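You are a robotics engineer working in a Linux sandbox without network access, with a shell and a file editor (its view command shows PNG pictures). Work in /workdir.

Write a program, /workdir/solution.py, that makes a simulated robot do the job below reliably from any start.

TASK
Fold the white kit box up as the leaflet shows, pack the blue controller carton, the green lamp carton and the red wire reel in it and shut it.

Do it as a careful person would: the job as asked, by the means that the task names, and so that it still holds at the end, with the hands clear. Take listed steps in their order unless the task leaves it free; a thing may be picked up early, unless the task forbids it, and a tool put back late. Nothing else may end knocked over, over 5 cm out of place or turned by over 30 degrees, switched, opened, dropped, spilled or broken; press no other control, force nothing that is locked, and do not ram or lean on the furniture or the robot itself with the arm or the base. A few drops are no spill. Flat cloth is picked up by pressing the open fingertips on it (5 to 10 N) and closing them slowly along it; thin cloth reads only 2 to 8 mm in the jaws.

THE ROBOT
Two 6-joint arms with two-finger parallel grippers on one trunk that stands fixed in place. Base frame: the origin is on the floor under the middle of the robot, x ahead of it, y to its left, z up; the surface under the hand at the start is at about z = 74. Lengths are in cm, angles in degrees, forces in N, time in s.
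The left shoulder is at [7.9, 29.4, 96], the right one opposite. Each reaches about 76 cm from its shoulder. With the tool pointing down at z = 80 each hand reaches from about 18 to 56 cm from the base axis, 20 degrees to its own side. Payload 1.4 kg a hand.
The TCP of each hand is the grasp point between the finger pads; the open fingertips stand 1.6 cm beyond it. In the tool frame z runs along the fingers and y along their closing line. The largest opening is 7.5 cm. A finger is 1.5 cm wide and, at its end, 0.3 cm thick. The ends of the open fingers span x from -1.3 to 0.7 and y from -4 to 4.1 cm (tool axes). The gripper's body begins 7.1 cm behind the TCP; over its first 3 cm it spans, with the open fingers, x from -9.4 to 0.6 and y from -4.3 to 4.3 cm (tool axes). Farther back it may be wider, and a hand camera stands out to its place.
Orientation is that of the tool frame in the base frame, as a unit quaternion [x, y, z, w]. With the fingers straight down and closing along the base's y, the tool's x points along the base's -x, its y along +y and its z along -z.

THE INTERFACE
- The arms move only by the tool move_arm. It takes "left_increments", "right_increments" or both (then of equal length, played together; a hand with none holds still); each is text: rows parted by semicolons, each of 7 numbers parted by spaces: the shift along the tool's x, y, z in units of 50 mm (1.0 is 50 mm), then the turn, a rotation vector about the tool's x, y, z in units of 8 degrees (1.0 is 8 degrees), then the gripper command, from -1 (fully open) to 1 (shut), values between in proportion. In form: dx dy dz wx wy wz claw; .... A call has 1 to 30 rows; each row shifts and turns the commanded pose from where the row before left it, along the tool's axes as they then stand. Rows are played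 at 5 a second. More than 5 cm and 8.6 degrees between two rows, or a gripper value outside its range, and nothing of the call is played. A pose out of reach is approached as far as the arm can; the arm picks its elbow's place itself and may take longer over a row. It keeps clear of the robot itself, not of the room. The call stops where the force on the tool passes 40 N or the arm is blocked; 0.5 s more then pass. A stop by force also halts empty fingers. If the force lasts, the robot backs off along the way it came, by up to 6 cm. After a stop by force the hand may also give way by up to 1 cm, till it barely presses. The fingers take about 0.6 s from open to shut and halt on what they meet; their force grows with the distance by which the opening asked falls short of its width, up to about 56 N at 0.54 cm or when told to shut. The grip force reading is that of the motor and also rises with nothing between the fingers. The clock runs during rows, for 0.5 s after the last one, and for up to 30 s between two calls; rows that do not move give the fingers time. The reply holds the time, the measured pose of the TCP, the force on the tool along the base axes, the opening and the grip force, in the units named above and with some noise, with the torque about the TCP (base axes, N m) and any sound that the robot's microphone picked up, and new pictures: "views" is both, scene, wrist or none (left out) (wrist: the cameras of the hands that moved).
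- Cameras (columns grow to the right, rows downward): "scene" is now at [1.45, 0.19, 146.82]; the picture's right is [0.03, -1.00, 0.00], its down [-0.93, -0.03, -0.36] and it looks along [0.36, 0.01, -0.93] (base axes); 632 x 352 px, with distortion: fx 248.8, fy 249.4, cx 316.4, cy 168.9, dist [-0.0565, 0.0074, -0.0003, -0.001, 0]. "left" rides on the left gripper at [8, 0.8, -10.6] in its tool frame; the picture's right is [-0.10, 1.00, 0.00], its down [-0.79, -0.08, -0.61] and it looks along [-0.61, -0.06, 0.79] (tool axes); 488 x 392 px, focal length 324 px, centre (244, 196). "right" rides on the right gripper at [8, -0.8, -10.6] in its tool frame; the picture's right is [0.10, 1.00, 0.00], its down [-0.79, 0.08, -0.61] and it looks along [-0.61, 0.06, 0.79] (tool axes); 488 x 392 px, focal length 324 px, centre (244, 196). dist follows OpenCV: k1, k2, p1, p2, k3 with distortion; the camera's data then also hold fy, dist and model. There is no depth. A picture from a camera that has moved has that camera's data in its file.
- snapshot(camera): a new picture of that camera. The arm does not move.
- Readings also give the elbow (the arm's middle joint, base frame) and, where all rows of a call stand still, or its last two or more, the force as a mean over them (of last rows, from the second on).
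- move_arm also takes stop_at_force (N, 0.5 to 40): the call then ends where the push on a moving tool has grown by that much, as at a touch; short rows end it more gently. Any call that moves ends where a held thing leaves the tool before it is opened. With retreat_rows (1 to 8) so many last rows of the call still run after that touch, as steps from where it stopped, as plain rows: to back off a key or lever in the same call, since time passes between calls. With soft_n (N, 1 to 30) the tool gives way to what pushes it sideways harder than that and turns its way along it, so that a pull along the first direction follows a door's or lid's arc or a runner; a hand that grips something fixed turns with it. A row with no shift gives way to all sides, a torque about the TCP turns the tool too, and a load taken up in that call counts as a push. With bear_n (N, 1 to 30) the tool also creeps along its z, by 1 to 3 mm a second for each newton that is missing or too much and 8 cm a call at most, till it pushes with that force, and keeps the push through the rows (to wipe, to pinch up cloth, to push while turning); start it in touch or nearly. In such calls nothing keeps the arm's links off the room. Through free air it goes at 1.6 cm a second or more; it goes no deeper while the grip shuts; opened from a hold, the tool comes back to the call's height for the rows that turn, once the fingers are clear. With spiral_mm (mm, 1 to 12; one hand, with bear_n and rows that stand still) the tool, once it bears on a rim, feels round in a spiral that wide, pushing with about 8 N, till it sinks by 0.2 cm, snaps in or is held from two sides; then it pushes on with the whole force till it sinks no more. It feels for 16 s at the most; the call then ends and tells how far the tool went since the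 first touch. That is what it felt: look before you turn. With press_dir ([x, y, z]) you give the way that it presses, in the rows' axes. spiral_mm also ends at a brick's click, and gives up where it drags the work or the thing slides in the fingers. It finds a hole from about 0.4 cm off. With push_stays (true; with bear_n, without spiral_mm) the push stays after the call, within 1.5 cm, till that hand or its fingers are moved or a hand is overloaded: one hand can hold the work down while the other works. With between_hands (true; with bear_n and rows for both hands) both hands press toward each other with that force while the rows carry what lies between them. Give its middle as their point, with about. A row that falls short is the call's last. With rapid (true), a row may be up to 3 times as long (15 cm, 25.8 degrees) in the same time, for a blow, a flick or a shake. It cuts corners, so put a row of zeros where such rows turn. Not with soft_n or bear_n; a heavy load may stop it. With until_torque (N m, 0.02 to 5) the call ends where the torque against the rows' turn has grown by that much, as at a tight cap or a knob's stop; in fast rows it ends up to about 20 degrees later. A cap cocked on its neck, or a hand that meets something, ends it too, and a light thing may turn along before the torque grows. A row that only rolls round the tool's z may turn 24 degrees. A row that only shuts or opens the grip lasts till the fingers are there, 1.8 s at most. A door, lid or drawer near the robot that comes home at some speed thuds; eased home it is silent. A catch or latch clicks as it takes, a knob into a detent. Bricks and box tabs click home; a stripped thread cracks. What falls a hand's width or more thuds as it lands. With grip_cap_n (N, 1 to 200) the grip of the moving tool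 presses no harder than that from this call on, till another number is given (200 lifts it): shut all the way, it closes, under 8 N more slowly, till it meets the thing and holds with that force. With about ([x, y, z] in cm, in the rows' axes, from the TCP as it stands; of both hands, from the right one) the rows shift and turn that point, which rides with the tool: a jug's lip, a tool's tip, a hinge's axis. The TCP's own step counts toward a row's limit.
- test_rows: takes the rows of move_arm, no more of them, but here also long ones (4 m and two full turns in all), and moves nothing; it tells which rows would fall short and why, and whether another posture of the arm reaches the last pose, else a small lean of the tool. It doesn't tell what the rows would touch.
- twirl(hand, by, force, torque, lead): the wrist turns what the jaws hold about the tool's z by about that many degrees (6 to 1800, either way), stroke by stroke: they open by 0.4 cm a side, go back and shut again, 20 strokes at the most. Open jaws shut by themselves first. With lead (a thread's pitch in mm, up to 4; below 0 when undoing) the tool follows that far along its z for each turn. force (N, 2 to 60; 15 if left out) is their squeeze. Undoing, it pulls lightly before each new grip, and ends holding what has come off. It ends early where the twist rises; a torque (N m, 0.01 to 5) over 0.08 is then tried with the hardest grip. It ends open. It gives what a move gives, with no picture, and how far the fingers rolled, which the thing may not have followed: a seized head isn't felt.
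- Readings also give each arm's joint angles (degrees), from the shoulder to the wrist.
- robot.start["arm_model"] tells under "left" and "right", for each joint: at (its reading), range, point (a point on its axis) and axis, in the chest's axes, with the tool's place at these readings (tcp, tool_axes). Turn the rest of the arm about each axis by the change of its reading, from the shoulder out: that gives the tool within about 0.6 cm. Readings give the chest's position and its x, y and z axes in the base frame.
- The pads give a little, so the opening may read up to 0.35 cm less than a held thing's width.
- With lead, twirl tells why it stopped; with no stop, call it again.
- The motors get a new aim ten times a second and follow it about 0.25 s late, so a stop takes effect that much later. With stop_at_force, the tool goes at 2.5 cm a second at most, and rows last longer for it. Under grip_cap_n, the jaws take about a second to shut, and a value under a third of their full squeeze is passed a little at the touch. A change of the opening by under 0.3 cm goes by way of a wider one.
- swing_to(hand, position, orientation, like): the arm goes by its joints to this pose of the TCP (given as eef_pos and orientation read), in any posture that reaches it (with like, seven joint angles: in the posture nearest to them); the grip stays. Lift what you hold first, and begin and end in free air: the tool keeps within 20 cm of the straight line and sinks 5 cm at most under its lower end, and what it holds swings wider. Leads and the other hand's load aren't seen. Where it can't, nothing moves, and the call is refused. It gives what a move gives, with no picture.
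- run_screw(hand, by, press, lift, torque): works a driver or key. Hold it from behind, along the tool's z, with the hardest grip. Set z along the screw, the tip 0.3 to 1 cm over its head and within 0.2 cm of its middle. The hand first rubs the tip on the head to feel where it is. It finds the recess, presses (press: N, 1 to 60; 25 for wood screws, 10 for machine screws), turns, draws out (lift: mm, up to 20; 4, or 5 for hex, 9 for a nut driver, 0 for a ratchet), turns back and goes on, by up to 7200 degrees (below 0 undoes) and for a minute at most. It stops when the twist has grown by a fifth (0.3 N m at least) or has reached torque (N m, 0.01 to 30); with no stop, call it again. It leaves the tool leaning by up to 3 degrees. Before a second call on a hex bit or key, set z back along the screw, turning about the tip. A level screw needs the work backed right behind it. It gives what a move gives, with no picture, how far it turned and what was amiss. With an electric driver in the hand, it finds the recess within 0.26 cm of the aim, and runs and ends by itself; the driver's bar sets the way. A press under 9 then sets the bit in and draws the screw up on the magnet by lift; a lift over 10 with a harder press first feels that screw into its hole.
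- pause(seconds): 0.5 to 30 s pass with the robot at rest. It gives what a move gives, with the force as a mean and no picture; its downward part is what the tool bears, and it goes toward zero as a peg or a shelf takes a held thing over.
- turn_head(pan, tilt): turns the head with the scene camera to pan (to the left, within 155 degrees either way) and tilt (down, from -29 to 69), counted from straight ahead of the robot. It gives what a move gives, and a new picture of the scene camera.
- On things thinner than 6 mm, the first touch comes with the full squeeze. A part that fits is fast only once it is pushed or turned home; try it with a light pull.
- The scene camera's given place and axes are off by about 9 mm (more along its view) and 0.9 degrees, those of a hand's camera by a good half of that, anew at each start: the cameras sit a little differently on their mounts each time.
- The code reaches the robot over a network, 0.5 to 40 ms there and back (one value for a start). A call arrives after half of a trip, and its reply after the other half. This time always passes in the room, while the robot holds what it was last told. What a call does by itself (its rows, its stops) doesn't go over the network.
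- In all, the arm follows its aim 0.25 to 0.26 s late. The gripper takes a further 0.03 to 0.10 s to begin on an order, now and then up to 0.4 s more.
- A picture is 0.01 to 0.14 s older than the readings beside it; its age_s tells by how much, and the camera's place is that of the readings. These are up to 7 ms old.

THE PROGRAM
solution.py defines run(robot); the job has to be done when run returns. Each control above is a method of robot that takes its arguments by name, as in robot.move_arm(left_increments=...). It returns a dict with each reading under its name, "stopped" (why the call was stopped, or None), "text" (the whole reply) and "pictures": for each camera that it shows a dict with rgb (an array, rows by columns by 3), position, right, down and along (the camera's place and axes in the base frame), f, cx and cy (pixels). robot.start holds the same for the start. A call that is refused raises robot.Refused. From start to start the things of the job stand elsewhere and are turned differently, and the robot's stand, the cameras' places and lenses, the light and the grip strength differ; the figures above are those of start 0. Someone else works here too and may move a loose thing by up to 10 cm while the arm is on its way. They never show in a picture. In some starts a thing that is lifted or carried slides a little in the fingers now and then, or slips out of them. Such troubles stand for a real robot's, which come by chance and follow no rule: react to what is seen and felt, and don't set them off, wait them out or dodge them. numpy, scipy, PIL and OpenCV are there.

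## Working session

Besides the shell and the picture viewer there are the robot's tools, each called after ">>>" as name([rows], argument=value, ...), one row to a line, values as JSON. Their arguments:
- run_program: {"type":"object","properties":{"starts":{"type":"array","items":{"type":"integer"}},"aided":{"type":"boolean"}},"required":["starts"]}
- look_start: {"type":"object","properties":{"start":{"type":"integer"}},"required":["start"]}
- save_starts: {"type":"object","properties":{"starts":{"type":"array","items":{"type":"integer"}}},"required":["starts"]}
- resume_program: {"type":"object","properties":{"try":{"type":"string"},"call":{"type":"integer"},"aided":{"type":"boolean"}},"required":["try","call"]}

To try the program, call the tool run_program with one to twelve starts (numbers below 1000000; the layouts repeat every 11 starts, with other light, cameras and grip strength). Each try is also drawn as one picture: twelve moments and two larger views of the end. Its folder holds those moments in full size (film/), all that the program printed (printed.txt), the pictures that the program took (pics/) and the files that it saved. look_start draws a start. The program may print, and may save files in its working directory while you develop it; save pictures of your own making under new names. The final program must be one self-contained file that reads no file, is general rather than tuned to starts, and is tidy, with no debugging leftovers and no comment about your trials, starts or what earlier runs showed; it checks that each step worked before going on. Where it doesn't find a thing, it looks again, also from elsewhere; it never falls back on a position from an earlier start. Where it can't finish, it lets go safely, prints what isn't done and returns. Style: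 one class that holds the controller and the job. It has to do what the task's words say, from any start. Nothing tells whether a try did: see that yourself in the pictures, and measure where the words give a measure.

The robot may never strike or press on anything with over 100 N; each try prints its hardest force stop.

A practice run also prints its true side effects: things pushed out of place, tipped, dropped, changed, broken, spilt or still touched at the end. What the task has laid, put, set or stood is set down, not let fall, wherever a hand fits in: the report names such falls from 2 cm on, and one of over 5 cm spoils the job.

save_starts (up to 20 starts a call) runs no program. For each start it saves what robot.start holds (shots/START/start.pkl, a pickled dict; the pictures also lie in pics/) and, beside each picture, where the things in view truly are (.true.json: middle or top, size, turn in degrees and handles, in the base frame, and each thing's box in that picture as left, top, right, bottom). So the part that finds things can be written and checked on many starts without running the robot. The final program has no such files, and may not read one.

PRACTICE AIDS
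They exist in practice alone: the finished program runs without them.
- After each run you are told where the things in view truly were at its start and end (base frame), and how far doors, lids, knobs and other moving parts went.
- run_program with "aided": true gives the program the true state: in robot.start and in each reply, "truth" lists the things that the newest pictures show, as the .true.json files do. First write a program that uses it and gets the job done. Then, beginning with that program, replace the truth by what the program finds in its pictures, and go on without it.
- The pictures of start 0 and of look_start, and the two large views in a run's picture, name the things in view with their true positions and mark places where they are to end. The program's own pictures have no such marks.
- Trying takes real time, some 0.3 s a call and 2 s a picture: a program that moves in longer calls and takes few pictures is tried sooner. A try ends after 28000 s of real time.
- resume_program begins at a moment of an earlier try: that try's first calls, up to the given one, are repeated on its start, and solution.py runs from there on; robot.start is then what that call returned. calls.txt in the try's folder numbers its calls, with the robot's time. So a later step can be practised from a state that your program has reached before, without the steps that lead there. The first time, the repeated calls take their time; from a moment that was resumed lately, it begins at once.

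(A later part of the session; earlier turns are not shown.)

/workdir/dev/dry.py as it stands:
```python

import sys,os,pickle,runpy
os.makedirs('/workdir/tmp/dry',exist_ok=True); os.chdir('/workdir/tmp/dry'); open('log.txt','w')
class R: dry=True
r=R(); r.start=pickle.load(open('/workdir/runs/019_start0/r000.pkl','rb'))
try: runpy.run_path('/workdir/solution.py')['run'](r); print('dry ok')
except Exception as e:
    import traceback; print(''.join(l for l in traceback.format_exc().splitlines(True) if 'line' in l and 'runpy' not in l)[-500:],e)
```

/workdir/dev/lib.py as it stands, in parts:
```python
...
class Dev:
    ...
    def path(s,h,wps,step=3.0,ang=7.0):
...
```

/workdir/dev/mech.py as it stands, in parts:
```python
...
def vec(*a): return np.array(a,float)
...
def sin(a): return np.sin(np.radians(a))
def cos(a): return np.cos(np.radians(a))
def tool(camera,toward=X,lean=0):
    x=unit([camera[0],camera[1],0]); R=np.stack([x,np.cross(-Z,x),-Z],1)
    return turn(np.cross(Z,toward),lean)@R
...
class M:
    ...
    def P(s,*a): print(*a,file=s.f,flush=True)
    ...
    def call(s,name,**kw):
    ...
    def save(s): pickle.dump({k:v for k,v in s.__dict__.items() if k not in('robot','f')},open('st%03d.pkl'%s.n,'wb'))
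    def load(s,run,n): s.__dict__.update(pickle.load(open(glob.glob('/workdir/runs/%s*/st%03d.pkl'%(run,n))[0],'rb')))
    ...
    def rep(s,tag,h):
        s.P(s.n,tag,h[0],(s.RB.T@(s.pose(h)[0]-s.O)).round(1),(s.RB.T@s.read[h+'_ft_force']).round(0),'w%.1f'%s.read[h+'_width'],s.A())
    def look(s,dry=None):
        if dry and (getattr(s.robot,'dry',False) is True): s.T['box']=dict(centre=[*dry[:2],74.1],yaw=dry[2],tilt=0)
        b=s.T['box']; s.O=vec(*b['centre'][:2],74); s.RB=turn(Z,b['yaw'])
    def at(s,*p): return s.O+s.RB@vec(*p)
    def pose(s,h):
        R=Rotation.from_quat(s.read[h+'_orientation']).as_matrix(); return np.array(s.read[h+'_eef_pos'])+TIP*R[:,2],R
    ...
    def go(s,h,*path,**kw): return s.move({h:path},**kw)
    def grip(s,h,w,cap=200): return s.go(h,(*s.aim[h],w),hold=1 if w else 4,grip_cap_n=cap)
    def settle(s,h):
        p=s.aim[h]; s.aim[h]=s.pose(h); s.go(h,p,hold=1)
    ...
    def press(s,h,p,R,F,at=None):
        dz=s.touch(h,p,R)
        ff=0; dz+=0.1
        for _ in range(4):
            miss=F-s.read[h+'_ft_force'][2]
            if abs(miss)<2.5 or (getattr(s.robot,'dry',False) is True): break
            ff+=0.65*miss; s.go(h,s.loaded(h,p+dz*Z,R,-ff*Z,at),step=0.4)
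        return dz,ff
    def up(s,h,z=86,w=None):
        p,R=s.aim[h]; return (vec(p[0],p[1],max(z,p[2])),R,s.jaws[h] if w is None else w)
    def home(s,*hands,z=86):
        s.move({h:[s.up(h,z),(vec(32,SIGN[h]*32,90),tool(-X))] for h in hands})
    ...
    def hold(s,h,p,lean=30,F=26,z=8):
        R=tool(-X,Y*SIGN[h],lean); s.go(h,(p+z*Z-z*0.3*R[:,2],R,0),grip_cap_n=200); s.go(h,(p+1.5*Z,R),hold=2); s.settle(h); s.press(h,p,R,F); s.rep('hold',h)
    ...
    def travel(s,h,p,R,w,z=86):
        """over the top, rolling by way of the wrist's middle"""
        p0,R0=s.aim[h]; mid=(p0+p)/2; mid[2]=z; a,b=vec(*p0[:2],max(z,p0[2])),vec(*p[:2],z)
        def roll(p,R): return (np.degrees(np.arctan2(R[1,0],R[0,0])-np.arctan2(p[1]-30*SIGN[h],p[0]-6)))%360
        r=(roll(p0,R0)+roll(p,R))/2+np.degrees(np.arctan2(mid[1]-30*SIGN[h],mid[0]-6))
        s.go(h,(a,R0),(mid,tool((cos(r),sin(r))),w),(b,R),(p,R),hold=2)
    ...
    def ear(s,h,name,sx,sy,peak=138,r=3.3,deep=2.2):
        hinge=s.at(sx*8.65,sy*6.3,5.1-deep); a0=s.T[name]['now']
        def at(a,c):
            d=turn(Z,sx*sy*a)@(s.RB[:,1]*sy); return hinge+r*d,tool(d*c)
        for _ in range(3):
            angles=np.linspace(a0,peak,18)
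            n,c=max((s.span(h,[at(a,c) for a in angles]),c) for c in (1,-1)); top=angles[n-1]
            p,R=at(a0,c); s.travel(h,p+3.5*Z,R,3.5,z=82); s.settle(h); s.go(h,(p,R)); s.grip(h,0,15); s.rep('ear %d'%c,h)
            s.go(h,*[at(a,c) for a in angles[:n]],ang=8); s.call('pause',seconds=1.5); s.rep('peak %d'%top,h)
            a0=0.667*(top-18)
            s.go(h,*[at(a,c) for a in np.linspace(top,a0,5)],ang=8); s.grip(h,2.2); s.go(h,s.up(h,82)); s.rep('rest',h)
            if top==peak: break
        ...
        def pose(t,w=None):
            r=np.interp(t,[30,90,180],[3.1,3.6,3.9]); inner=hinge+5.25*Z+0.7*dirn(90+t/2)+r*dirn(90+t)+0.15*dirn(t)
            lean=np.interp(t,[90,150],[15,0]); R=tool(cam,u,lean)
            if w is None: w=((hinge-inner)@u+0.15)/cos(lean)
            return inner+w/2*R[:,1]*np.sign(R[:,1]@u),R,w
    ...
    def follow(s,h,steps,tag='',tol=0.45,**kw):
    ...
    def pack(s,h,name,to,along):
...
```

```bash
cd /workdir; cut -c1-150 runs/039_start0/log.txt | sed 's/LB=8. RB=7. //; s/LW=8. RW=9. //' | head -42; RUN=039 python3 dev/sheet.py 'film/0[2-9]*.png' 4 1.0 crop=200,80,510,260
```

```text
599 hold l [-3.2  2.4  2.3] [ 3. -3. 16.] w0.0 box 37.9 3.2 74.3 y-179 t1 LW=89 FL=100
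603 flap r [-0.2 23.7  2. ] [ 0. -0.  2.] w0.3 box 38.0 3.2 74.3 y-179 t1 FL=96
605 lifted r [-0.3 19.2 11.6] [ 2.  3. -0.] w0.3 box 38.0 3.2 74.2 y-179 t1 BW=13 LID=32 FL=70
609 free r [-0.2 30.2 10.9] [ 4. -1. -0.] w0.0 box 38.0 3.2 74.2 y-180 t0 LID=12 LW=89 FL=86
610 under r [ 0.1 23.1  0.7] [-3.  1. -2.] w0.0 box 38.0 3.2 74.2 y-180 t0 LID=12 FL=86
611 arc 0 e=[ 0.2 -0.2] r [-0.2 22.6  2.8] [-2.  2. -2.] w0.0 box 38.0 3.2 74.2 y-180 t0 BW=3 LID=16 FL=86
612 arc 1 e=[0.3 0.1] r [-0.3 21.4  6.1] [-2.  1. -2.] w0.0 box 38.0 3.1 74.2 y-180 t0 BW=9 LID=24 FL=86
613 arc 2 e=[ 0.2 -0. ] r [-0.2 19.8  9. ] [-3.  0. -2.] w0.0 box 38.0 3.2 74.2 y-180 t0 BW=12 LID=34 FL=86
614 arc 3 e=[-0.2 -0. ] r [ 0.2 17.6 11.5] [-1.  0. -3.] w0.0 box 38.0 3.2 74.2 y-180 t0 BW=13 LID=48 FL=86
615 arc 4 e=[-0.3  0.1] r [ 0.3 14.5 13.3] [ 1.  2. -1.] w0.0 box 38.0 3.2 74.2 y180 t0 BW=12 LID=63 FL=86
616 arc 5 e=[-0.2  0.2] r [ 0.2 11.  13.7] [ 4. -0.  1.] w0.0 box 38.0 3.2 74.2 y180 t0 LID=28 RW=91 FL=94
617 arc 6 e=[0.1 0.2] r [-0.1  8.4 12.8] [ 3.  1. -0.] w0.0 box 38.1 3.2 74.2 y180 t0 LID=28 LW=89 FL=94
618 arc 7 e=[-0.  0.] r [ 0.   6.8 12. ] [3. 1. 0.] w0.0 box 38.1 3.2 74.2 y180 t0 LID=28 LW=89 RW=91
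619 arc 8 e=[0.6 0.7] r [-0.6  5.  11.6] [ 2. -0. -0.] w0.0 box 38.1 3.2 74.2 y180 t0 LID=28 LW=89 RW=91
620 arc 8 e=[-0.2 -0.1] r [ 0.2  5.7 11.3] [-3. -1. -1.] w0.0 box 38.1 3.2 74.2 y180 t0 LID=28 LW=89 RW=91
621 arc 9 e=[0.3 0.1] r [-0.3  4.3 11.2] [ 4.  2. -0.] w0.0 box 38.1 3.2 74.2 y180 t0 LID=28 LW=89 RW=91
622 arc 10 e=[-0.  -0.1] r [ 0.   3.4 10.5] [ 3.  2. -0.] w0.0 box 38.1 3.2 74.2 y180 t0 LID=28 LW=89 RW=91
623 arc 11 e=[ 0. -0.] r [-0.   2.6  9.8] [ 2.  1. -0.] w0.0 box 38.1 3.2 74.2 y180 t0 LID=28 LW=89 RW=91
626 holder off r [-0.1  2.7  9.8] [-1.  0.  1.] w0.0 box 38.1 3.2 74.1 y180 t0 LID=28 LW=89 RW=91
628 shut 0 e=[-0.2 -0.5] r [0.2 2.5 9. ] [2. 2. 0.] w0.0 box 38.1 3.2 74.1 y180 t0 LID=28 LW=89 RW=91
629 shut 1 e=[0.2 0.1] r [-0.2  1.   8.4] [4. 2. 1.] w0.0 box 38.1 3.2 74.1 y180 t0 LID=28 LW=89 RW=91
630 shut 2 e=[ 0.  -0.1] r [-0.   0.3  7.8] [3. 3. 0.] w0.0 box 38.1 3.2 74.1 y180 t0 LID=28 LW=89 RW=91
631 shut 3 e=[-0.2 -0.3] r [ 0.2 -0.3  7.1] [3. 3. 1.] w0.0 box 38.1 3.2 74.1 y180 t0 LID=28 LW=89 RW=91
632 shut 4 e=[-0.1 -0. ] r [ 0.1 -1.2  6.4] [5. 4. 1.] w0.0 box 38.1 3.2 74.1 y180 t0 LID=28 LW=89 RW=91
633 shut 5 e=[-0.2 -0.4] r [ 0.2 -1.5  5.8] [3. 3. 0.] w0.0 box 38.1 3.2 74.1 y180 t0 LID=28 LW=89 RW=91
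634 shut 6 e=[0.1 0.1] r [-0.1 -2.4  5.1] [5. 3. 0.] w0.0 box 38.1 3.2 74.1 y180 t0 LID=28 LW=89 RW=91
648 pressed r [-0.2 -1.5  1.9] [-3. -2. 19.] w0.0 box 38.1 3.2 74.1 y180 t0 LID=28 LW=89 RW=91
650 off r [-0.2 -0.6 13.6] [ 2.  2. -0.] w0.0 box 38.1 3.2 74.1 y180 t0 LID=28 LW=89 RW=91
653 end r [ 6.4 35.2 15.8] [-1.  0.  1.] w0.0 box 38.1 3.2 74.1 y180 t0 LID=28 FL=94
```

View /workdir/tmp/a.png

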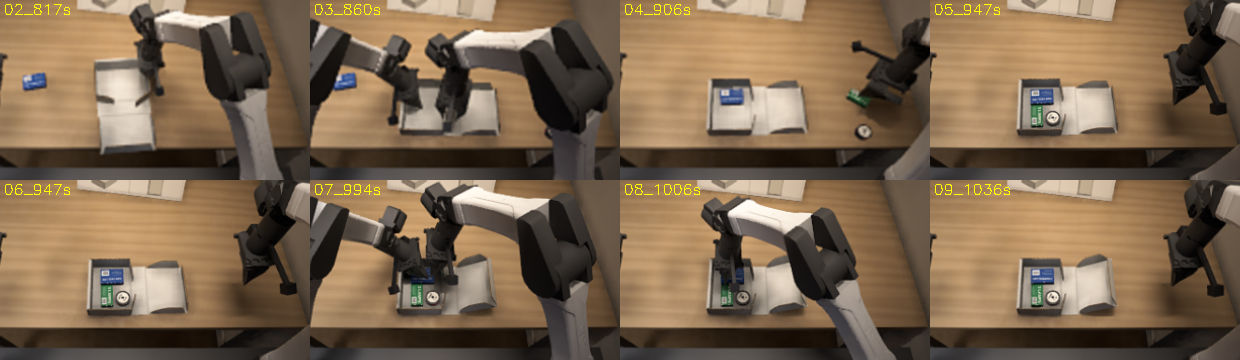

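```bash
cd /workdir
python3 - <<'E'
p='/workdir/dev/mech.py'; t=open(p).read()
t=t.replace("s.go(h,(p,R)); s.grip(h,0,15); s.rep('ear %d'%c,h)","s.go(h,(p,R)); s.grip(h,0,45); s.rep('ear %d'%c,h)")
t+='''    def lid(s):
        u=s.RB[:,1]; h='right'; cam=s.RB[:,0]; H=s.at(0,6.65,0.15)
        def dirn(a): return cos(a)*u+sin(a)*Z
        def wing(a): return H+8.2*cam+11.5*dirn(a)+1.7*dirn(a+90),tool(u,u,-0.4*a)
        p,R=wing(0); s.travel(h,p+4*Z,R,3.5,z=83); s.settle(h); s.go(h,(p,R)); s.grip(h,0,12); s.rep('wing',h)
        for A in ((8,16),(24,32),(38,44)): s.go(h,*[wing(a) for a in A],step=1.2); s.rep('lift',h)
        s.call('pause',seconds=1.5); s.rep('lifted',h)
        s.go(h,*[wing(a) for a in np.linspace(44,18,4)],step=1.2); s.grip(h,3); p,R=s.aim[h]; s.go(h,(p-4.5*R[:,2],R),(s.at(4,26,15),tool(u+cam,u,20)),(s.at(0,30,11),tool(cam,u,42))); s.grip(h,0); s.rep('free',h)
        def arc(t,r,lean):
            b=min(t,90); n=dirn(t+90); return H+5.1*dirn(b)+r*dirn(t)-0.3*n,tool(cam,u,lean),20/(r+5.1*(t<=90))*n
        s.go(h,(s.at(0,27,1.5),tool(cam,u,42)),(s.at(0,21.8,1.5),tool(cam,u,42)),step=2); s.rep('under',h); s.bias=np.zeros(3)
        s.follow(h,[arc(*a) for a in ((14,10,42),(25,10,42),(36,10,42),(48,10,42),(60,9.5,42),(72,8,40),(82,7,38),(90,6,35),(100,6,30),(112,6,25),(124,6,20),(133,6,15))],'arc')
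        s.call('snapshot',camera='scene'); s.call('snapshot',camera='right'); s.save()
        p,R=s.aim['left']; s.go('left',(s.pose('left')[0]+0.8*Z,R),(s.at(-3,-10,12),R),step=1.5); s.rep('holder off',h); s.home('left')
        s.follow(h,[arc(*a) for a in ((142,6,15),(150,6.5,12),(158,7,10),(165,7.5,10),(171,8,10),(176,8.5,10),(180,9,10))],'shut')
        s.call('snapshot',camera='scene'); s.save()
        s.press(h,s.at(0,-2.5,5.4),tool(cam,u,10),20); s.rep('pressed',h); s.call('pause',seconds=2); s.go(h,s.up(h,88),step=1); s.rep('off',h); s.home(h); s.call('pause',seconds=10); s.call('snapshot',camera='scene'); s.rep('end',h)
'''
open(p,'w').write(t)
E
cat > solution.py <<'E'
import sys; sys.path.insert(0,'/workdir/dev')
from mech import *
def run(robot):
    s=M(robot); s.load('038',592); s.n=592; s.show=['LB','RB','BW','LID','FL','LW','RW']
    s.look()
    s.hold('left',s.at(0,-6.2,5.4),F=18,lean=30)
    s.ear('right','LB',-1,1,peak=152,deep=1.9); s.ear('right','RB',1,1,peak=152,deep=1.9)
    s.travel('right',vec(32,-32,90),tool(-X),0); p,R=s.aim['left']; s.go('left',(p-5*R[:,2],R)); s.call('snapshot',camera='scene'); s.look()
    s.hold('left',s.at(-3,2.5,2.1),lean=42,F=15,z=9); s.P('LID',s.n)
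    s.lid()
E
timeout 200 python3 dev/dry.py
```

```text
dry ok
```

>>> resume_program(try="038_start0", call=592, aided=true)

```text
start 0: the program ran to its end; ended at 1095 s after 101 calls; force stops 0; side effects: none; picture: runs/040_start0/film.png
truly, at the start (base frame, cm): white kit box middle [41.4, 5.3, 74.1], turned -72.0 degrees; blue controller carton middle [48.2, 29.4, 74.9], turned 101.0 degrees; white kit box inside top [41.6, 5.4, 74.3], turned -72.0 degrees; green lamp carton middle [53.8, -11.6, 74.9], turned 55.0 degrees; red wire reel middle [38.1, -16.1, 74.9], turned -119.0 degrees; white kit box left side middle [38.0, 16.0, 74.1], turned to -0.0 degrees (shut 90.0, open 0.0); white kit box left front ear middle [29.2, 13.2, 74.1], turned to -0.0 degrees (shut 90.0, open 0.0); white kit box left back ear middle [46.8, 18.8, 74.1], turned to 0.0 degrees (shut 90.0, open 0.0); white kit box front wall middle [32.6, 2.5, 74.1], turned to -0.0 degrees (shut 90.0, open 0.0); white kit box wall top middle [29.9, 1.7, 74.1], turned to -0.0 degrees (shut 90.0, open 0.0); white kit box back wall middle [50.2, 8.1, 74.1], turned to -0.0 degrees (shut 90.0, open 0.0); white kit box inner wall middle [27.1, 0.8, 74.1], turned to -0.0 degrees (shut 90.0, open 0.0); white kit box left lid wing middle [55.7, 20.4, 74.1], turned to 0.0 degrees (shut 90.0, open 0.0); white kit box lid middle [58.5, 10.7, 74.1], turned to -0.0 degrees (shut 90.0, open 0.0); white kit box right side middle [44.8, -5.4, 74.1], turned to -0.0 degrees (shut 90.0, open 0.0); white kit box right front ear middle [36.0, -8.2, 74.1], turned to -0.0 degrees (shut 90.0, open 0.0)
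truly, at the end (base frame, cm): white kit box middle [39.8, 17.7, 74.1], turned -179.0 degrees; blue controller carton middle [45.1, 19.3, 75.2], turned 89.0 degrees; white kit box inside top [39.8, 17.5, 74.3], turned -179.0 degrees; green lamp carton middle [37.8, 21.2, 75.2], turned -180.0 degrees; red wire reel middle [35.6, 16.8, 75.2], turned -42.0 degrees; white kit box wall top middle [39.6, 24.0, 79.3], turned to 87.9 degrees (shut 90.0, open 0.0); white kit box front wall middle [39.6, 24.3, 76.7], turned to 89.4 degrees (shut 90.0, open 0.0); white kit box inner wall middle [39.6, 23.6, 76.8], turned to 91.3 degrees (shut 90.0, open 0.0); white kit box right side middle [31.1, 17.4, 76.7], turned to 89.1 degrees (shut 90.0, open 0.0); white kit box right back ear middle [34.0, 10.4, 76.7], turned to 75.0 degrees (shut 90.0, open 0.0); white kit box left side middle [48.5, 17.9, 76.7], turned to 89.1 degrees (shut 90.0, open 0.0); white kit box left back ear middle [46.0, 10.5, 76.7], turned to 70.4 degrees (shut 90.0, open 0.0); white kit box right lid wing middle [31.6, 3.9, 80.8], turned to 80.3 degrees (shut 90.0, open 0.0); white kit box back wall middle [40.0, 8.4, 74.2], turned to 1.9 degrees (shut 90.0, open 0.0); white kit box lid flap middle [40.2, 1.4, 85.7], turned to 95.3 degrees (shut 90.0, open 0.0); white kit box lid middle [40.2, 2.7, 79.6], turned to 56.6 degrees (shut 90.0, open 0.0)
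truly, parts that move: white kit box left side turns from 90 (shut) to 0 (open) degrees: -0 at the start, -0 to 89.5 on the way, 89.1 at the end; white kit box left front ear turns from 90 (shut) to 0 (open) degrees: -0 at the start, -0 to -0 on the way, -0 at the end; white kit box left back ear turns from 90 (shut) to 0 (open) degrees: 0 at the start, 0 to 140.7 on the way, 70.4 at the end; white kit box front wall turns from 90 (shut) to 0 (open) degrees: -0 at the start, -0 to 90.6 on the way, 89.4 at the end; white kit box wall top turns from 90 (shut) to 0 (open) degrees: -0 at the start, -0 to 91 on the way, 87.9 at the end; white kit box back wall turns from 90 (shut) to 0 (open) degrees: -0 at the start, -0.6 to 15.3 on the way, 1.9 at the end; white kit box inner wall turns from 90 (shut) to 0 (open) degrees: -0 at the start, -0 to 91.5 on the way, 91.3 at the end; white kit box left lid wing turns from 90 (shut) to 0 (open) degrees: 0 at the start, 0 to 88.8 on the way, 88.6 at the end
```

```bash
cd /workdir; cut -c1-170 runs/040_start0/log.txt | sed 's/ 74.. y/ y/; s/LW=8. //; s/RW=9. //' | head -48
```

```text
600 hold l [ 0.1 -6.2  5.4] [-4. -6. 18.] w0.0 box 37.9 3.2 y-179 t0 LB=81 FL=100
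604 ear 1 r [-5.1  6.9  3.2] [-4. -3.  5.] w0.2 box 37.9 2.9 y-179 t0 LB=80 FL=99
606 peak 152 r [-6.1  3.8  3.3] [5. 4. 3.] w0.3 box 37.7 2.8 y178 t1 LB=141 FL=99
609 rest r [-5.5  6.3  7.4] [-1. -0. -2.] w2.2 box 38.1 2.5 y-178 t0 LB=83 FL=99
613 ear -1 r [5.5 7.3 3. ] [2. 1. 1.] w0.2 box 38.1 2.5 y-179 t0 LB=83 FL=99
615 peak 152 r [6.1 4.3 3.2] [-8.  5.  7.] w0.5 box 38.2 3.0 y-173 t1 LB=83 FL=99
618 rest r [5.  6.2 7.3] [-1.  1. -1.] w2.2 box 38.2 2.9 y-173 t0 LB=83 FL=99
629 hold l [-3.   2.6  2.6] [ 1. -3. 17.] w0.0 box 38.3 2.8 y-174 t0 LB=83 FL=99
LID 629
633 wing r [ 8.2 18.3  1.8] [1. 0. 0.] w0.3 box 38.4 2.7 y-173 t1 LB=83 FL=99
634 lift r [ 8.1 17.7  4.7] [ 0.  3. -1.] w0.3 box 38.4 2.8 75.0 y-174 t6 LB=83 BW=7 LID=2 RW=85 FL=99
635 lift r [ 8.3 16.   7.6] [ 3.  5. -4.] w0.3 box 38.3 3.0 75.3 y-175 t7 LB=83 BW=14 LID=13 RW=84 FL=99
636 lift r [ 8.4 14.3  9.2] [ 3.  6. -4.] w0.3 box 38.1 3.2 75.5 y-176 t8 LB=83 BW=15 LID=26 RW=83 FL=99
637 lifted r [ 8.4 14.3  9.2] [ 2.  4. -3.] w0.3 box 38.1 3.2 75.4 y-176 t8 LB=83 BW=15 LID=25 RW=83 FL=99
641 free r [-0.2 30.2 10.7] [-2.  0.  1.] w0.0 box 38.3 2.9 75.0 y-175 t6 LB=83 LID=8 RW=86 FL=99
642 under r [ 0.6 23.1  0.6] [-1.  9.  0.] w0.0 box 38.3 3.0 y-175 t5 LB=83 LID=7 RW=86 FL=99
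643 arc 0 e=[-0.3 -1.3] r [ 0.3 22.7  2.7] [-2.  7. -1.] w0.0 box 38.4 3.1 y-175 t5 LB=83 LID=15 RW=86 FL=99
644 arc 0 e=[-0.7 -0.6] r [ 0.7 21.9  2.8] [ 1. 12.  1.] w0.0 box 38.7 3.6 y-177 t2 LB=83 LID=18 RW=86 FL=99
645 arc 0 e=[-0.6 -0.2] r [ 0.6 21.6  3. ] [6. 7. 1.] w0.0 box 38.8 3.7 y-177 t1 LB=83 LID=21 RW=86 FL=99
646 arc 1 e=[0.7 1. ] r [-0.7 19.4  5.8] [2. 6. 1.] w0.0 box 38.8 3.8 y-177 t1 LB=83 BW=6 LID=32 RW=86 FL=99
647 arc 1 e=[0.7 0.8] r [-0.7 19.6  6. ] [-2.  2. -1.] w0.0 box 38.9 3.8 y-177 t1 LB=83 BW=10 LID=27 RW=86 FL=99
648 arc 1 e=[0.4 0.3] r [-0.4 20.1  5.9] [-3.  1. -2.] w0.0 box 38.9 3.7 y-177 t1 LB=83 BW=11 LID=24 RW=86 FL=99
649 arc 2 e=[ 0.3 -0.1] r [-0.3 19.1  8.4] [-4.  2. -2.] w0.0 box 38.9 3.7 y-177 t0 LB=83 BW=13 LID=31 RW=86 FL=99
650 arc 3 e=[ 0.1 -0.1] r [-0.1 17.  10.7] [-5.  2. -2.] w0.0 box 38.9 3.7 y-177 t0 LB=83 BW=14 LID=44 RW=86 FL=99
651 arc 4 e=[-0.3  0. ] r [ 0.3 14.1 12.3] [-2.  1. -2.] w0.0 box 38.9 3.8 y-178 t0 LB=83 BW=14 LID=60 RW=86 FL=99
652 arc 5 e=[-0.4  0.3] r [ 0.4 10.6 12.4] [-2.  2. -1.] w0.0 box 38.9 3.8 y-178 t0 LB=83 BW=14 LID=77 RW=86 FL=99
653 arc 6 e=[-0.2  0.1] r [ 0.2  8.4 12.3] [4. 1. 1.] w0.0 box 38.9 3.7 y-178 t0 LB=83 BW=13 LID=89 RW=86 FL=99
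654 arc 7 e=[-0.3 -0.5] r [ 0.3  7.3 11.6] [3. 9. 8.] w0.0 box 38.8 4.0 y-179 t0 LB=91 BW=14 LID=91 RW=86 FL=99
655 arc 8 e=[-0.3  0.2] r [ 0.3  5.5 11.2] [5. 4. 1.] w0.0 box 39.3 6.2 y170 t0 LB=91 BW=14 LID=91 RW=86 FL=99
656 arc 9 e=[ 0.1 -0. ] r [-0.1  4.4 10.9] [5. 5. 2.] w0.0 box 39.6 7.6 y163 t0 LB=91 BW=14 LID=91 RW=86 FL=99
657 arc 10 e=[-0.3 -0.5] r [ 0.3  3.8 10.6] [6. 9. 8.] w0.0 box 39.8 8.3 y159 t0 LB=92 BW=14 LID=91 RW=86 FL=99
658 arc 11 e=[-0.4 -1.3] r [ 0.4  3.9 10.4] [ 4. 13. 18.] w0.0 box 39.8 8.3 y159 t0 LB=92 BW=14 LID=91 RW=86 FL=99
659 arc 11 e=[-0.5 -1.3] r [ 0.5  3.9 10.4] [ 4. 17. 18.] w0.0 box 39.8 8.3 y159 t0 LB=92 BW=14 LID=91 RW=86 FL=99
660 arc 11 e=[-0.7 -1.1] r [ 0.7  3.6 10.4] [ 5. 18. 19.] w0.0 box 39.9 8.6 y158 t0 LB=92 BW=14 LID=91 RW=86 FL=99
661 arc 11 e=[-0.8 -0.9] r [ 0.8  3.5 10.5] [ 7. 19. 20.] w0.0 box 39.9 8.9 y157 t0 LB=91 BW=14 LID=91 RW=86 FL=99
664 holder off r [-2.3 -1.   9.8] [1. 1. 0.] w0.0 box 39.8 15.6 y173 t0 BW=5 LID=89 RW=85 FL=81
666 shut 0 e=[3.3 4.5] r [-3.3 -2.6  8.9] [5. 3. 0.] w0.0 box 39.7 16.6 y176 t0 BW=6 LID=91 RW=85 FL=81
667 shut 0 e=[1.8 3. ] r [-1.8 -1.1  8.5] [-3. -2.  1.] w0.0 box 39.7 16.6 y176 t0 BW=6 LID=85 RW=85 FL=81
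668 shut 0 e=[1.1 1.7] r [-1.1  0.3  8.6] [-4. -2.  0.] w0.0 box 39.7 16.6 y176 t0 BW=6 LID=78 RW=85 FL=81
669 shut 0 e=[0.3 0.2] r [-0.3  1.7  8.5] [-4. -1. -0.] w0.0 box 39.7 16.6 y176 t0 BW=5 LID=70 RW=85 FL=81
670 shut 1 e=[0.4 0.3] r [-0.4  0.8  8.5] [3. 3. 1.] w0.0 box 39.7 16.6 y176 t0 BW=5 LID=75 RW=85 FL=81
671 shut 2 e=[-0.  -0.1] r [0.  0.3 8. ] [5. 4. 1.] w0.0 box 39.7 16.6 y176 t0 BW=4 LID=80 RW=85 FL=81
672 shut 3 e=[-0.2 -0.3] r [ 0.2 -0.3  7.2] [5. 3. 2.] w0.0 box 39.7 16.6 y176 t0 BW=4 LID=84 RW=85 FL=81
673 shut 4 e=[-0.1 -0.2] r [ 0.1 -1.   6.6] [4. 4. 2.] w0.0 box 39.7 16.7 y176 t0 BW=3 LID=91 RW=85 FL=81
674 shut 5 e=[0.2 0.2] r [-0.2 -2.   5.9] [4. 4. 1.] w0.0 box 39.7 16.7 y176 t0 BW=3 LID=97 RW=85 FL=81
675 shut 6 e=[ 0.2 -0.3] r [-0.2 -2.1  5.6] [2. 3. 5.] w0.0 box 39.7 16.7 y176 t0 LID=100 RW=84 FL=81
688 pressed r [-0.2 -2.2  3. ] [ 4.  2. 19.] w0.0 box 39.6 17.0 y178 t0 LID=102 RW=81 FL=95
690 off r [ 0.1 -1.2 13.5] [ 1.  1. -2.] w0.0 box 39.8 17.7 y-179 t0 BW=2 LID=57 RW=80 FL=95
```

```bash
cd /workdir; sed -n '528,533p' runs/038_start0/calls.txt; cat > solution.py <<'E'
import sys; sys.path.insert(0,'/workdir/dev')
from mech import *
def run(robot):
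    s=M(robot); s.load('038',530); s.n=531; s.show=['LB','RB','BW','LID','FL','LW','RW']; s.call('snapshot',camera='scene')
    s.look()
    s.hold('left',s.at(0,-6.2,5.4),F=20,lean=30)
    s.ear('right','LB',-1,1,peak=156); s.ear('right','RB',1,1,peak=156)
    s.travel('right',vec(32,-32,90),tool(-X),0); p,R=s.aim['left']; s.go('left',(p-5*R[:,2],R)); s.home('left'); s.call('snapshot',camera='scene'); s.look(); s.rep('EARS','left')
    s.pack('left','blue',s.at(4.3,0.5,0),s.RB[:,1]); s.travel('left',vec(32,32,90),tool(-X),0)
    s.pack('right','green',s.at(-3.1,-2.1,0),s.RB[:,0])
    s.pack('right','red',s.at(-3.5,3.0,0),s.RB[:,1]); s.travel('right',vec(32,-32,90),tool(-X),0); s.call('snapshot',camera='scene'); s.look(); s.save()
    s.P('LID',s.n)
    s.hold('left',s.at(3,2.8,2.1),lean=38,F=15,z=9)
    s.lid()
E
timeout 200 python3 dev/dry.py
```

```text
528 823.7 s move_arm
529 824.6 s move_arm
530 828.7 s move_arm
531 828.8 s snapshot
532 831.1 s move_arm
533 832.6 s move_arm
  File "/workdir/dev/dry.py", line 6, in <module>
  File "/workdir/solution.py", line 10, in run
  File "/workdir/dev/mech.py", line 291, in pack
  File "/workdir/dev/mech.py", line 183, in travel
  File "/workdir/dev/mech.py", line 100, in go
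  File "/workdir/dev/mech.py", line 90, in move
  File "/workdir/dev/mech.py", line 85, in rows
 right cannot reach [40.84  4.35 83.  ] z=[ 0.  0. -1.] from [38.27 59.72 45.59 74.69 89.99 46.47]
```

```bash
cd /workdir; sed -i 's/s.at(4.3,0.5,0)/s.at(-4.3,0.5,0)/; s/s.at(-3.1,-2.1,0)/s.at(3.1,-2.1,0)/; s/s.at(-3.5,3.0,0)/s.at(3.5,2.7,0)/; s/s.at(3,2.8,2.1)/vec(*s.T["red"]["centre"][:2],76.1)/' solution.py; timeout 200 python3 dev/dry.py
```

```text
  File "/workdir/dev/dry.py", line 6, in <module>
  File "/workdir/solution.py", line 13, in run
  File "/workdir/dev/mech.py", line 159, in hold
  File "/workdir/dev/mech.py", line 100, in go
  File "/workdir/dev/mech.py", line 90, in move
  File "/workdir/dev/mech.py", line 85, in rows
 left cannot reach [ 30.11 -30.04  87.5 ] z=[ 0.   -0.56 -0.83] from [58.58 67.46 28.45 55.72 73.83 62.7 ]
```

>>> resume_program(try="038_start0", call=531, aided=true)

```text
start 0: the program ran to its end; ended at 1038 s after 125 calls; force stops 0; side effects: none; picture: runs/041_start0/film.png
truly, at the start (base frame, cm): white kit box middle [41.4, 5.3, 74.1], turned -72.0 degrees; blue controller carton middle [48.2, 29.4, 74.9], turned 101.0 degrees; white kit box inside top [41.6, 5.4, 74.3], turned -72.0 degrees; green lamp carton middle [53.8, -11.6, 74.9], turned 55.0 degrees; red wire reel middle [38.1, -16.1, 74.9], turned -119.0 degrees; white kit box left side middle [38.0, 16.0, 74.1], turned to -0.0 degrees (shut 90.0, open 0.0); white kit box left front ear middle [29.2, 13.2, 74.1], turned to -0.0 degrees (shut 90.0, open 0.0); white kit box left back ear middle [46.8, 18.8, 74.1], turned to 0.0 degrees (shut 90.0, open 0.0); white kit box front wall middle [32.6, 2.5, 74.1], turned to -0.0 degrees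 (shut 90.0, open 0.0); white kit box wall top middle [29.9, 1.7, 74.1], turned to -0.0 degrees (shut 90.0, open 0.0); white kit box back wall middle [50.2, 8.1, 74.1], turned to -0.0 degrees (shut 90.0, open 0.0); white kit box inner wall middle [27.1, 0.8, 74.1], turned to -0.0 degrees (shut 90.0, open 0.0); white kit box left lid wing middle [55.7, 20.4, 74.1], turned to 0.0 degrees (shut 90.0, open 0.0); white kit box lid middle [58.5, 10.7, 74.1], turned to -0.0 degrees (shut 90.0, open 0.0); white kit box right side middle [44.8, -5.4, 74.1], turned to -0.0 degrees (shut 90.0, open 0.0); white kit box right front ear middle [36.0, -8.2, 74.1], turned to -0.0 degrees (shut 90.0, open 0.0)
truly, at the end (base frame, cm): white kit box middle [38.0, 2.1, 74.1], turned -179.0 degrees; blue controller carton middle [42.2, 1.8, 75.2], turned 92.0 degrees; white kit box inside top [38.0, 1.9, 74.3], turned -179.0 degrees; green lamp carton middle [35.4, 3.2, 75.2], turned -178.0 degrees; red wire reel middle [34.3, -2.3, 75.2], turned -29.0 degrees; white kit box lid flap middle [38.4, -22.4, 78.2], turned to 68.4 degrees (shut 90.0, open 0.0); white kit box right lid wing middle [30.1, -16.0, 77.4], turned to 91.1 degrees (shut 90.0, open 0.0); white kit box lid middle [38.3, -15.7, 75.5], turned to -2.6 degrees (shut 90.0, open 0.0); white kit box left lid wing middle [46.6, -15.7, 77.4], turned to 88.7 degrees (shut 90.0, open 0.0); white kit box wall top middle [37.9, 8.5, 79.3], turned to 88.7 degrees (shut 90.0, open 0.0); white kit box inner wall middle [37.9, 8.1, 76.8], turned to 90.5 degrees (shut 90.0, open 0.0); white kit box back wall middle [38.2, -7.1, 74.5], turned to 8.4 degrees (shut 90.0, open 0.0); white kit box right back ear middle [32.3, -4.7, 76.7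], turned to 83.1 degrees (shut 90.0, open 0.0); white kit box left back ear middle [44.0, -4.6, 76.7], turned to 80.7 degrees (shut 90.0, open 0.0); white kit box right side middle [29.3, 2.0, 76.7], turned to 89.1 degrees (shut 90.0, open 0.0); white kit box left side middle [46.7, 2.2, 76.7], turned to 89.1 degrees (shut 90.0, open 0.0)
truly, parts that move: white kit box left side turns from 90 (shut) to 0 (open) degrees: -0 at the start, -0 to 90.2 on the way, 89.1 at the end; white kit box left front ear turns from 90 (shut) to 0 (open) degrees: -0 at the start, -0 to -0 on the way, -0 at the end; white kit box left back ear turns from 90 (shut) to 0 (open) degrees: 0 at the start, 0 to 140.9 on the way, 80.7 at the end; white kit box front wall turns from 90 (shut) to 0 (open) degrees: -0 at the start, -0 to 90.6 on the way, 89.4 at the end; white kit box wall top turns from 90 (shut) to 0 (open) degrees: -0 at the start, -0 to 91 on the way, 88.7 at the end; white kit box back wall turns from 90 (shut) to 0 (open) degrees: -0 at the start, -0.1 to 39.5 on the way, 8.4 at the end; white kit box inner wall turns from 90 (shut) to 0 (open) degrees: -0 at the start, -0 to 90.5 on the way, 90.5 at the end; white kit box left lid wing turns from 90 (shut) to 0 (open) degrees: 0 at the start, 0 to 156.2 on the way, 88.7 at the end
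```

```bash
cd /workdir; cut -c1-170 runs/041_start0/log.txt | sed 's/ 74.. y/ y/; s/LW=8. //; s/RW=9. //' | head -36
```

```text
542 hold l [ 0.2 -6.1  5.4] [-2. -6. 21.] w0.0 box 37.7 2.3 y179 t0 LB=58 RB=74 FL=100
546 ear 1 r [-5.7  8.   2.9] [5. 2. 0.] w0.2 box 37.7 2.2 y179 t0 LB=57 RB=74 FL=100
548 peak 156 r [-6.5  3.4  3. ] [ 1. -2.  6.] w0.3 box 37.7 2.2 y178 t0 LB=141 RB=74 RW=91
551 rest r [-5.6  6.   7.4] [-1. -0. -2.] w2.2 box 37.9 1.9 y180 t0 LB=81 RB=74 RW=91
555 ear -1 r [5.4 7.1 2.7] [2. 2. 1.] w0.2 box 37.9 1.8 y180 t0 LB=81 RB=75 FL=100
557 peak 156 r [7.3 3.2 2.7] [-2. -4.  3.] w0.2 box 37.9 1.8 y180 t0 LB=81 RB=154 RW=91
560 rest r [5.1 5.8 7.5] [-0. -1. -2.] w2.2 box 37.9 1.8 y180 t0 LB=81 RB=87 RW=91
564 EARS l [  5.7 -29.4  15.8] [-3. -1. -0.] w0.0 box 37.9 2.3 y-180 t0 LB=80 RB=87 FL=99
blue 5
571 down l [-4.2  0.3  0.9] [0. 0. 1.] w5.1 box 37.9 2.3 y-180 t0 LB=80 RB=87 FL=99
[-4.3  0.4  1.2] 91.0
green 5
581 down r [ 3.1 -1.8  1. ] [3. 3. 3.] w3.7 box 38.0 2.3 y-180 t0 LB=80 RB=87 RW=91
[ 2.4 -1.2  1.2] -179.0
red 5
590 down r [3.8 2.8 0.9] [-0. -0.  1.] w4.7 box 38.0 2.3 y-180 t0 LB=80 RB=85 RW=91
[3.5 3.9 1.2] -28.0
LID 594
602 hold l [3.7 4.2 2.3] [ 2. -4. 15.] w0.0 box 38.0 2.3 y-180 t0 LB=80 RB=85 RW=91
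606 wing r [ 8.1 18.2  1.7] [ 2. -0.  1.] w0.3 box 38.0 2.2 y-179 t0 LB=80 RB=84 FL=99
607 lift r [ 8.1 17.1  4.6] [ 3.  3. -3.] w0.3 box 38.0 2.2 y-179 t0 LB=80 RB=84 BW=15 FL=99
608 lift r [ 8.2 15.2  7.2] [ 2.  4. -4.] w0.3 box 38.0 2.2 y-179 t0 LB=81 RB=84 BW=25 LID=9 FL=99
   ! 609 right hand out of reach, approached as far as the arm can: row 4 (row 4: the arm would meet the other arm; short by 0.3 cm and 1.0 degrees)
609 lift r [ 8.2 13.7  8.8] [ 2.  4. -4.] w0.3 box 38.0 2.2 y-179 t0 LB=85 RB=85 BW=39 LID=5 FL=99
610 lifted r [ 8.2 13.7  8.8] [ 2.  3. -3.] w0.3 box 38.0 2.2 y-179 t0 LB=85 RB=85 BW=40 LID=4 FL=99
   ! 611 right hand out of reach, approached as far as the arm can: row 1 (row 1: the arm would meet the other arm; short by 0.5 cm and 2.0 degrees)
   ! 613 right hand out of reach, approached as far as the arm can: row 1 (row 1: the arm would meet the other arm; short by 2.1 cm and 0.0 degrees)
614 free r [ 8.  13.7  9.1] [ 0. -1.  0.] w0.0 box 38.0 2.2 y-179 t0 LB=81 RB=84 BW=11 LID=-2 FL=99
615 under r [ 0.2 22.4  1.5] [-2.  0. -1.] w0.0 box 38.0 2.1 y-179 t0 LB=81 RB=84 BW=3 LID=-4 FL=60
616 arc 0 e=[ 0.2 -0.3] r [-0.2 21.7  3.7] [-2.  1. -1.] w0.0 box 38.0 2.1 y-179 t0 LB=81 RB=84 BW=8 LID=-3 FL=67
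617 arc 1 e=[0. 0.] r [-0.  20.4  6.5] [-3. -0. -1.] w0.0 box 38.0 2.1 y-179 t0 LB=81 RB=84 BW=8 LID=-3 FL=68
618 arc 2 e=[-0.2  0.1] r [ 0.2 18.9  8.9] [-0.  1. -3.] w0.0 box 38.0 2.1 y-179 t0 LB=81 RB=84 BW=8 LID=-3 FL=68
619 arc 3 e=[-0.1  0.1] r [ 0.1 16.8 11.3] [-0. -0. -1.] w0.0 box 38.0 2.1 y-179 t0 LB=81 RB=84 BW=8 LID=-3 FL=68
620 arc 4 e=[-0.2  0.1] r [ 0.2 14.  12.9] [-0.  0. -1.] w0.0 box 38.0 2.1 y-179 t0 LB=81 RB=84 BW=8 LID=-3 FL=68
621 arc 5 e=[-0.1  0.1] r [ 0.1 10.7 13.1] [ 2. -0.  0.] w0.0 box 38.0 2.1 y-179 t0 LB=81 RB=84 BW=8 LID=-3 RW=91
622 arc 6 e=[0.  0.1] r [-0.   8.4 12.6] [3. 0. 0.] w0.0 box 38.0 2.1 y-179 t0 LB=81 RB=84 BW=8 LID=-3 RW=91
```

```bash
cd /workdir
python3 - <<'E'
p='/workdir/dev/mech.py'; t=open(p).read()
t=t.replace("tool(u,u,-0.4*a)","tool(u,u,0)").replace("((8,16),(24,32),(38,44))","((8,16),(24,30),(34,38))").replace("np.linspace(44,18,4)","np.linspace(38,14,4)")
t=t.replace("s.at(0,21.8,1.5)","s.at(0,22.3,1.3)").replace("s.at(0,27,1.5)","s.at(0,27,1.3)")
open(p,'w').write(t)
E
cat > solution.py <<'E'
import sys; sys.path.insert(0,'/workdir/dev')
from mech import *
def run(robot):
    s=M(robot); s.load('041',594); s.show=['LB','RB','BW','LID','FL','LW','RW']
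    s.hold('left',s.at(3.5,3.0,2.1),lean=38,F=15,z=9)
    s.lid()
E
timeout 200 python3 dev/dry.py
```

```text
dry ok
```

>>> resume_program(try="041_start0", call=594, aided=true)

```text
start 0: the program ran to its end; ended at 1047 s after 68 calls; force stops 0; side effects: none; picture: runs/042_start0/film.png
truly, at the start (base frame, cm): white kit box middle [41.4, 5.3, 74.1], turned -72.0 degrees; blue controller carton middle [48.2, 29.4, 74.9], turned 101.0 degrees; white kit box inside top [41.6, 5.4, 74.3], turned -72.0 degrees; green lamp carton middle [53.8, -11.6, 74.9], turned 55.0 degrees; red wire reel middle [38.1, -16.1, 74.9], turned -119.0 degrees; white kit box left side middle [38.0, 16.0, 74.1], turned to -0.0 degrees (shut 90.0, open 0.0); white kit box left front ear middle [29.2, 13.2, 74.1], turned to -0.0 degrees (shut 90.0, open 0.0); white kit box left back ear middle [46.8, 18.8, 74.1], turned to 0.0 degrees (shut 90.0, open 0.0); white kit box front wall middle [32.6, 2.5, 74.1], turned to -0.0 degrees (shut 90.0, open 0.0); white kit box wall top middle [29.9, 1.7, 74.1], turned to -0.0 degrees (shut 90.0, open 0.0); white kit box back wall middle [50.2, 8.1, 74.1], turned to -0.0 degrees (shut 90.0, open 0.0); white kit box inner wall middle [27.1, 0.8, 74.1], turned to -0.0 degrees (shut 90.0, open 0.0); white kit box left lid wing middle [55.7, 20.4, 74.1], turned to 0.0 degrees (shut 90.0, open 0.0); white kit box lid middle [58.5, 10.7, 74.1], turned to -0.0 degrees (shut 90.0, open 0.0); white kit box right side middle [44.8, -5.4, 74.1], turned to -0.0 degrees (shut 90.0, open 0.0); white kit box right front ear middle [36.0, -8.2, 74.1], turned to -0.0 degrees (shut 90.0, open 0.0)
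truly, at the end (base frame, cm): white kit box middle [37.3, 4.2, 74.1], turned -176.0 degrees; blue controller carton middle [41.5, 3.9, 75.2], turned 96.0 degrees; white kit box inside top [37.3, 4.0, 74.3], turned -176.0 degrees; green lamp carton middle [34.7, 5.1, 75.2], turned -175.0 degrees; red wire reel middle [34.1, -2.4, 75.3], turned -26.0 degrees; white kit box lid flap middle [39.0, -18.0, 80.5], turned to 100.0 degrees (shut 90.0, open 0.0); white kit box right lid wing middle [30.5, -13.6, 78.5], turned to 90.5 degrees (shut 90.0, open 0.0); white kit box lid middle [38.7, -13.3, 76.6], turned to 16.2 degrees (shut 90.0, open 0.0); white kit box wall top middle [36.8, 10.5, 79.3], turned to 85.6 degrees (shut 90.0, open 0.0); white kit box front wall middle [36.8, 10.8, 76.7], turned to 89.4 degrees (shut 90.0, open 0.0); white kit box inner wall middle [36.8, 10.1, 76.8], turned to 93.6 degrees (shut 90.0, open 0.0); white kit box left lid wing middle [46.9, -12.3, 78.5], turned to 88.7 degrees (shut 90.0, open 0.0); white kit box right back ear middle [31.7, -4.1, 76.7], turned to 59.5 degrees (shut 90.0, open 0.0); white kit box right side middle [28.6, 3.5, 76.7], turned to 88.9 degrees (shut 90.0, open 0.0); white kit box back wall middle [38.0, -5.0, 74.3], turned to 3.9 degrees (shut 90.0, open 0.0); white kit box left side middle [46.0, 4.8, 76.7], turned to 89.0 degrees (shut 90.0, open 0.0)
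truly, parts that move: white kit box left side turns from 90 (shut) to 0 (open) degrees: -0 at the start, -0 to 90.2 on the way, 89 at the end; white kit box left front ear turns from 90 (shut) to 0 (open) degrees: -0 at the start, -0 to -0 on the way, -0 at the end; white kit box left back ear turns from 90 (shut) to 0 (open) degrees: 0 at the start, 0 to 140.9 on the way, 80.6 at the end; white kit box front wall turns from 90 (shut) to 0 (open) degrees: -0 at the start, -0 to 90.6 on the way, 89.4 at the end; white kit box wall top turns from 90 (shut) to 0 (open) degrees: -0 at the start, -0 to 91 on the way, 85.6 at the end; white kit box back wall turns from 90 (shut) to 0 (open) degrees: -0 at the start, -0.1 to 29.4 on the way, 3.9 at the end; white kit box inner wall turns from 90 (shut) to 0 (open) degrees: -0 at the start, -0 to 93.6 on the way, 93.6 at the end; white kit box left lid wing turns from 90 (shut) to 0 (open) degrees: 0 at the start, 0 to 88.8 on the way, 88.7 at the end
```

```bash
cd /workdir; cut -c1-170 runs/042_start0/log.txt | sed 's/ 74.. y/ y/; s/LW=8. //; s/RW=9. //; s/FL=99//; s/w0.0//' | head -24
```

```text
603 hold l [3.5 3.5 2.2] [ 1. -4. 15.]  box 38.0 2.3 y-180 t0 LB=80 
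607 wing r [ 8.1 18.2  1.9] [-2. -1.  3.] w0.3 box 38.0 2.3 y-179 t0 LB=80 
608 lift r [ 8.1 17.3  4.6] [-0. -2. -5.] w0.3 box 38.0 2.2 y-179 t0 LB=80 BW=14 
609 lift r [ 8.  15.7  6.9] [-1. -0. -8.] w0.3 box 38.0 2.2 y-179 t0 LB=81 BW=22 LID=8 
610 lift r [ 7.9 14.6  8. ] [-1.  0. -8.] w0.3 box 38.1 2.1 y-178 t0 LB=82 BW=27 LID=12 
611 lifted r [ 7.9 14.6  8.2] [-0.  1. -7.] w0.3 box 38.1 2.1 y-178 t0 LB=83 BW=29 LID=10 
615 free r [-0.5 30.2 10.9] [ 3. -1.  0.]  box 38.1 2.0 y-178 t0 LB=81 BW=7 
616 under r [ 0.  23.7  0.4] [-1.  9. -1.]  box 38.0 2.2 y-178 t0 LB=81 BW=6 LID=-3 
617 arc 0 e=[ 0.4 -1.8] r [-0.4 23.1  2.4] [-2. 11. -1.]  box 37.9 2.4 y-177 t0 LB=81 BW=10 
618 arc 0 e=[ 0.5 -0.9] r [-0.5 22.2  2. ] [-4. 14. -0.]  box 37.5 3.3 y-175 t0 LB=81 BW=8 LID=2 
619 arc 0 e=[0.3 0. ] r [-0.3 21.3  1.9] [-3. 12. -1.]  box 37.3 4.2 y-175 t0 LB=81 BW=5 LID=6 
620 arc 1 e=[0.2 0.1] r [-0.2 20.3  4.9] [-3. 12.  2.]  box 37.3 4.2 y-175 t0 LB=81 BW=3 LID=22 
621 arc 2 e=[-0.5  1.6] r [ 0.5 17.4  8.2] [-2.  1. -2.]  box 37.3 4.3 y-175 t0 LB=81 BW=6 LID=41 
622 arc 2 e=[-0.3  0.5] r [ 0.3 18.4  8.6] [ 3. -0. -1.]  box 37.3 4.2 y-175 t0 LB=81 BW=6 LID=38 
623 arc 3 e=[-0.2  0.1] r [ 0.2 16.8 10.8] [-0.  1. -1.]  box 37.3 4.2 y-175 t0 LB=81 BW=6 LID=46 
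624 arc 4 e=[-0.4  0.3] r [ 0.4 13.8 12.4] [-1.  1. -2.]  box 37.3 4.2 y-175 t0 LB=81 LID=16 FL=100
625 arc 5 e=[0.  0.4] r [-0.  10.5 12.9] [ 3.  1. -0.]  box 37.3 4.2 y-175 t0 LB=81 LID=16 FL=100
626 arc 6 e=[ 0. -0.] r [-0.   8.5 12.4] [4. 1. 0.]  box 37.3 4.2 y-175 t0 LB=81 LID=16 FL=100
627 arc 7 e=[-0.2  0. ] r [ 0.2  6.8 11.5] [3. 1. 0.]  box 37.3 4.2 y-175 t0 LB=81 LID=16 FL=100
628 arc 8 e=[0.5 0.4] r [-0.5  5.2 11.5] [3. 1. 0.]  box 37.3 4.2 y-175 t0 LB=81 LID=16 FL=100
629 arc 9 e=[0.1 0.3] r [-0.1  4.2 11.1] [ 2.  1. -0.]  box 37.3 4.2 y-175 t0 LB=81 LID=16 FL=100
630 arc 10 e=[-0.  0.] r [ 0.   3.3 10.5] [4. 2. 0.]  box 37.3 4.2 y-175 t0 LB=81 LID=16 FL=100
631 arc 11 e=[ 0. -0.] r [-0.   2.6  9.8] [3. 2. 0.]  box 37.3 4.2 y-175 t0 LB=81 LID=16 FL=100
634 holder off r [0.  2.7 9.7] [3. 3. 0.]  box 37.3 4.2 y-175 t0 LB=81 RB=59 BW=4 LID=16 FL=100
```

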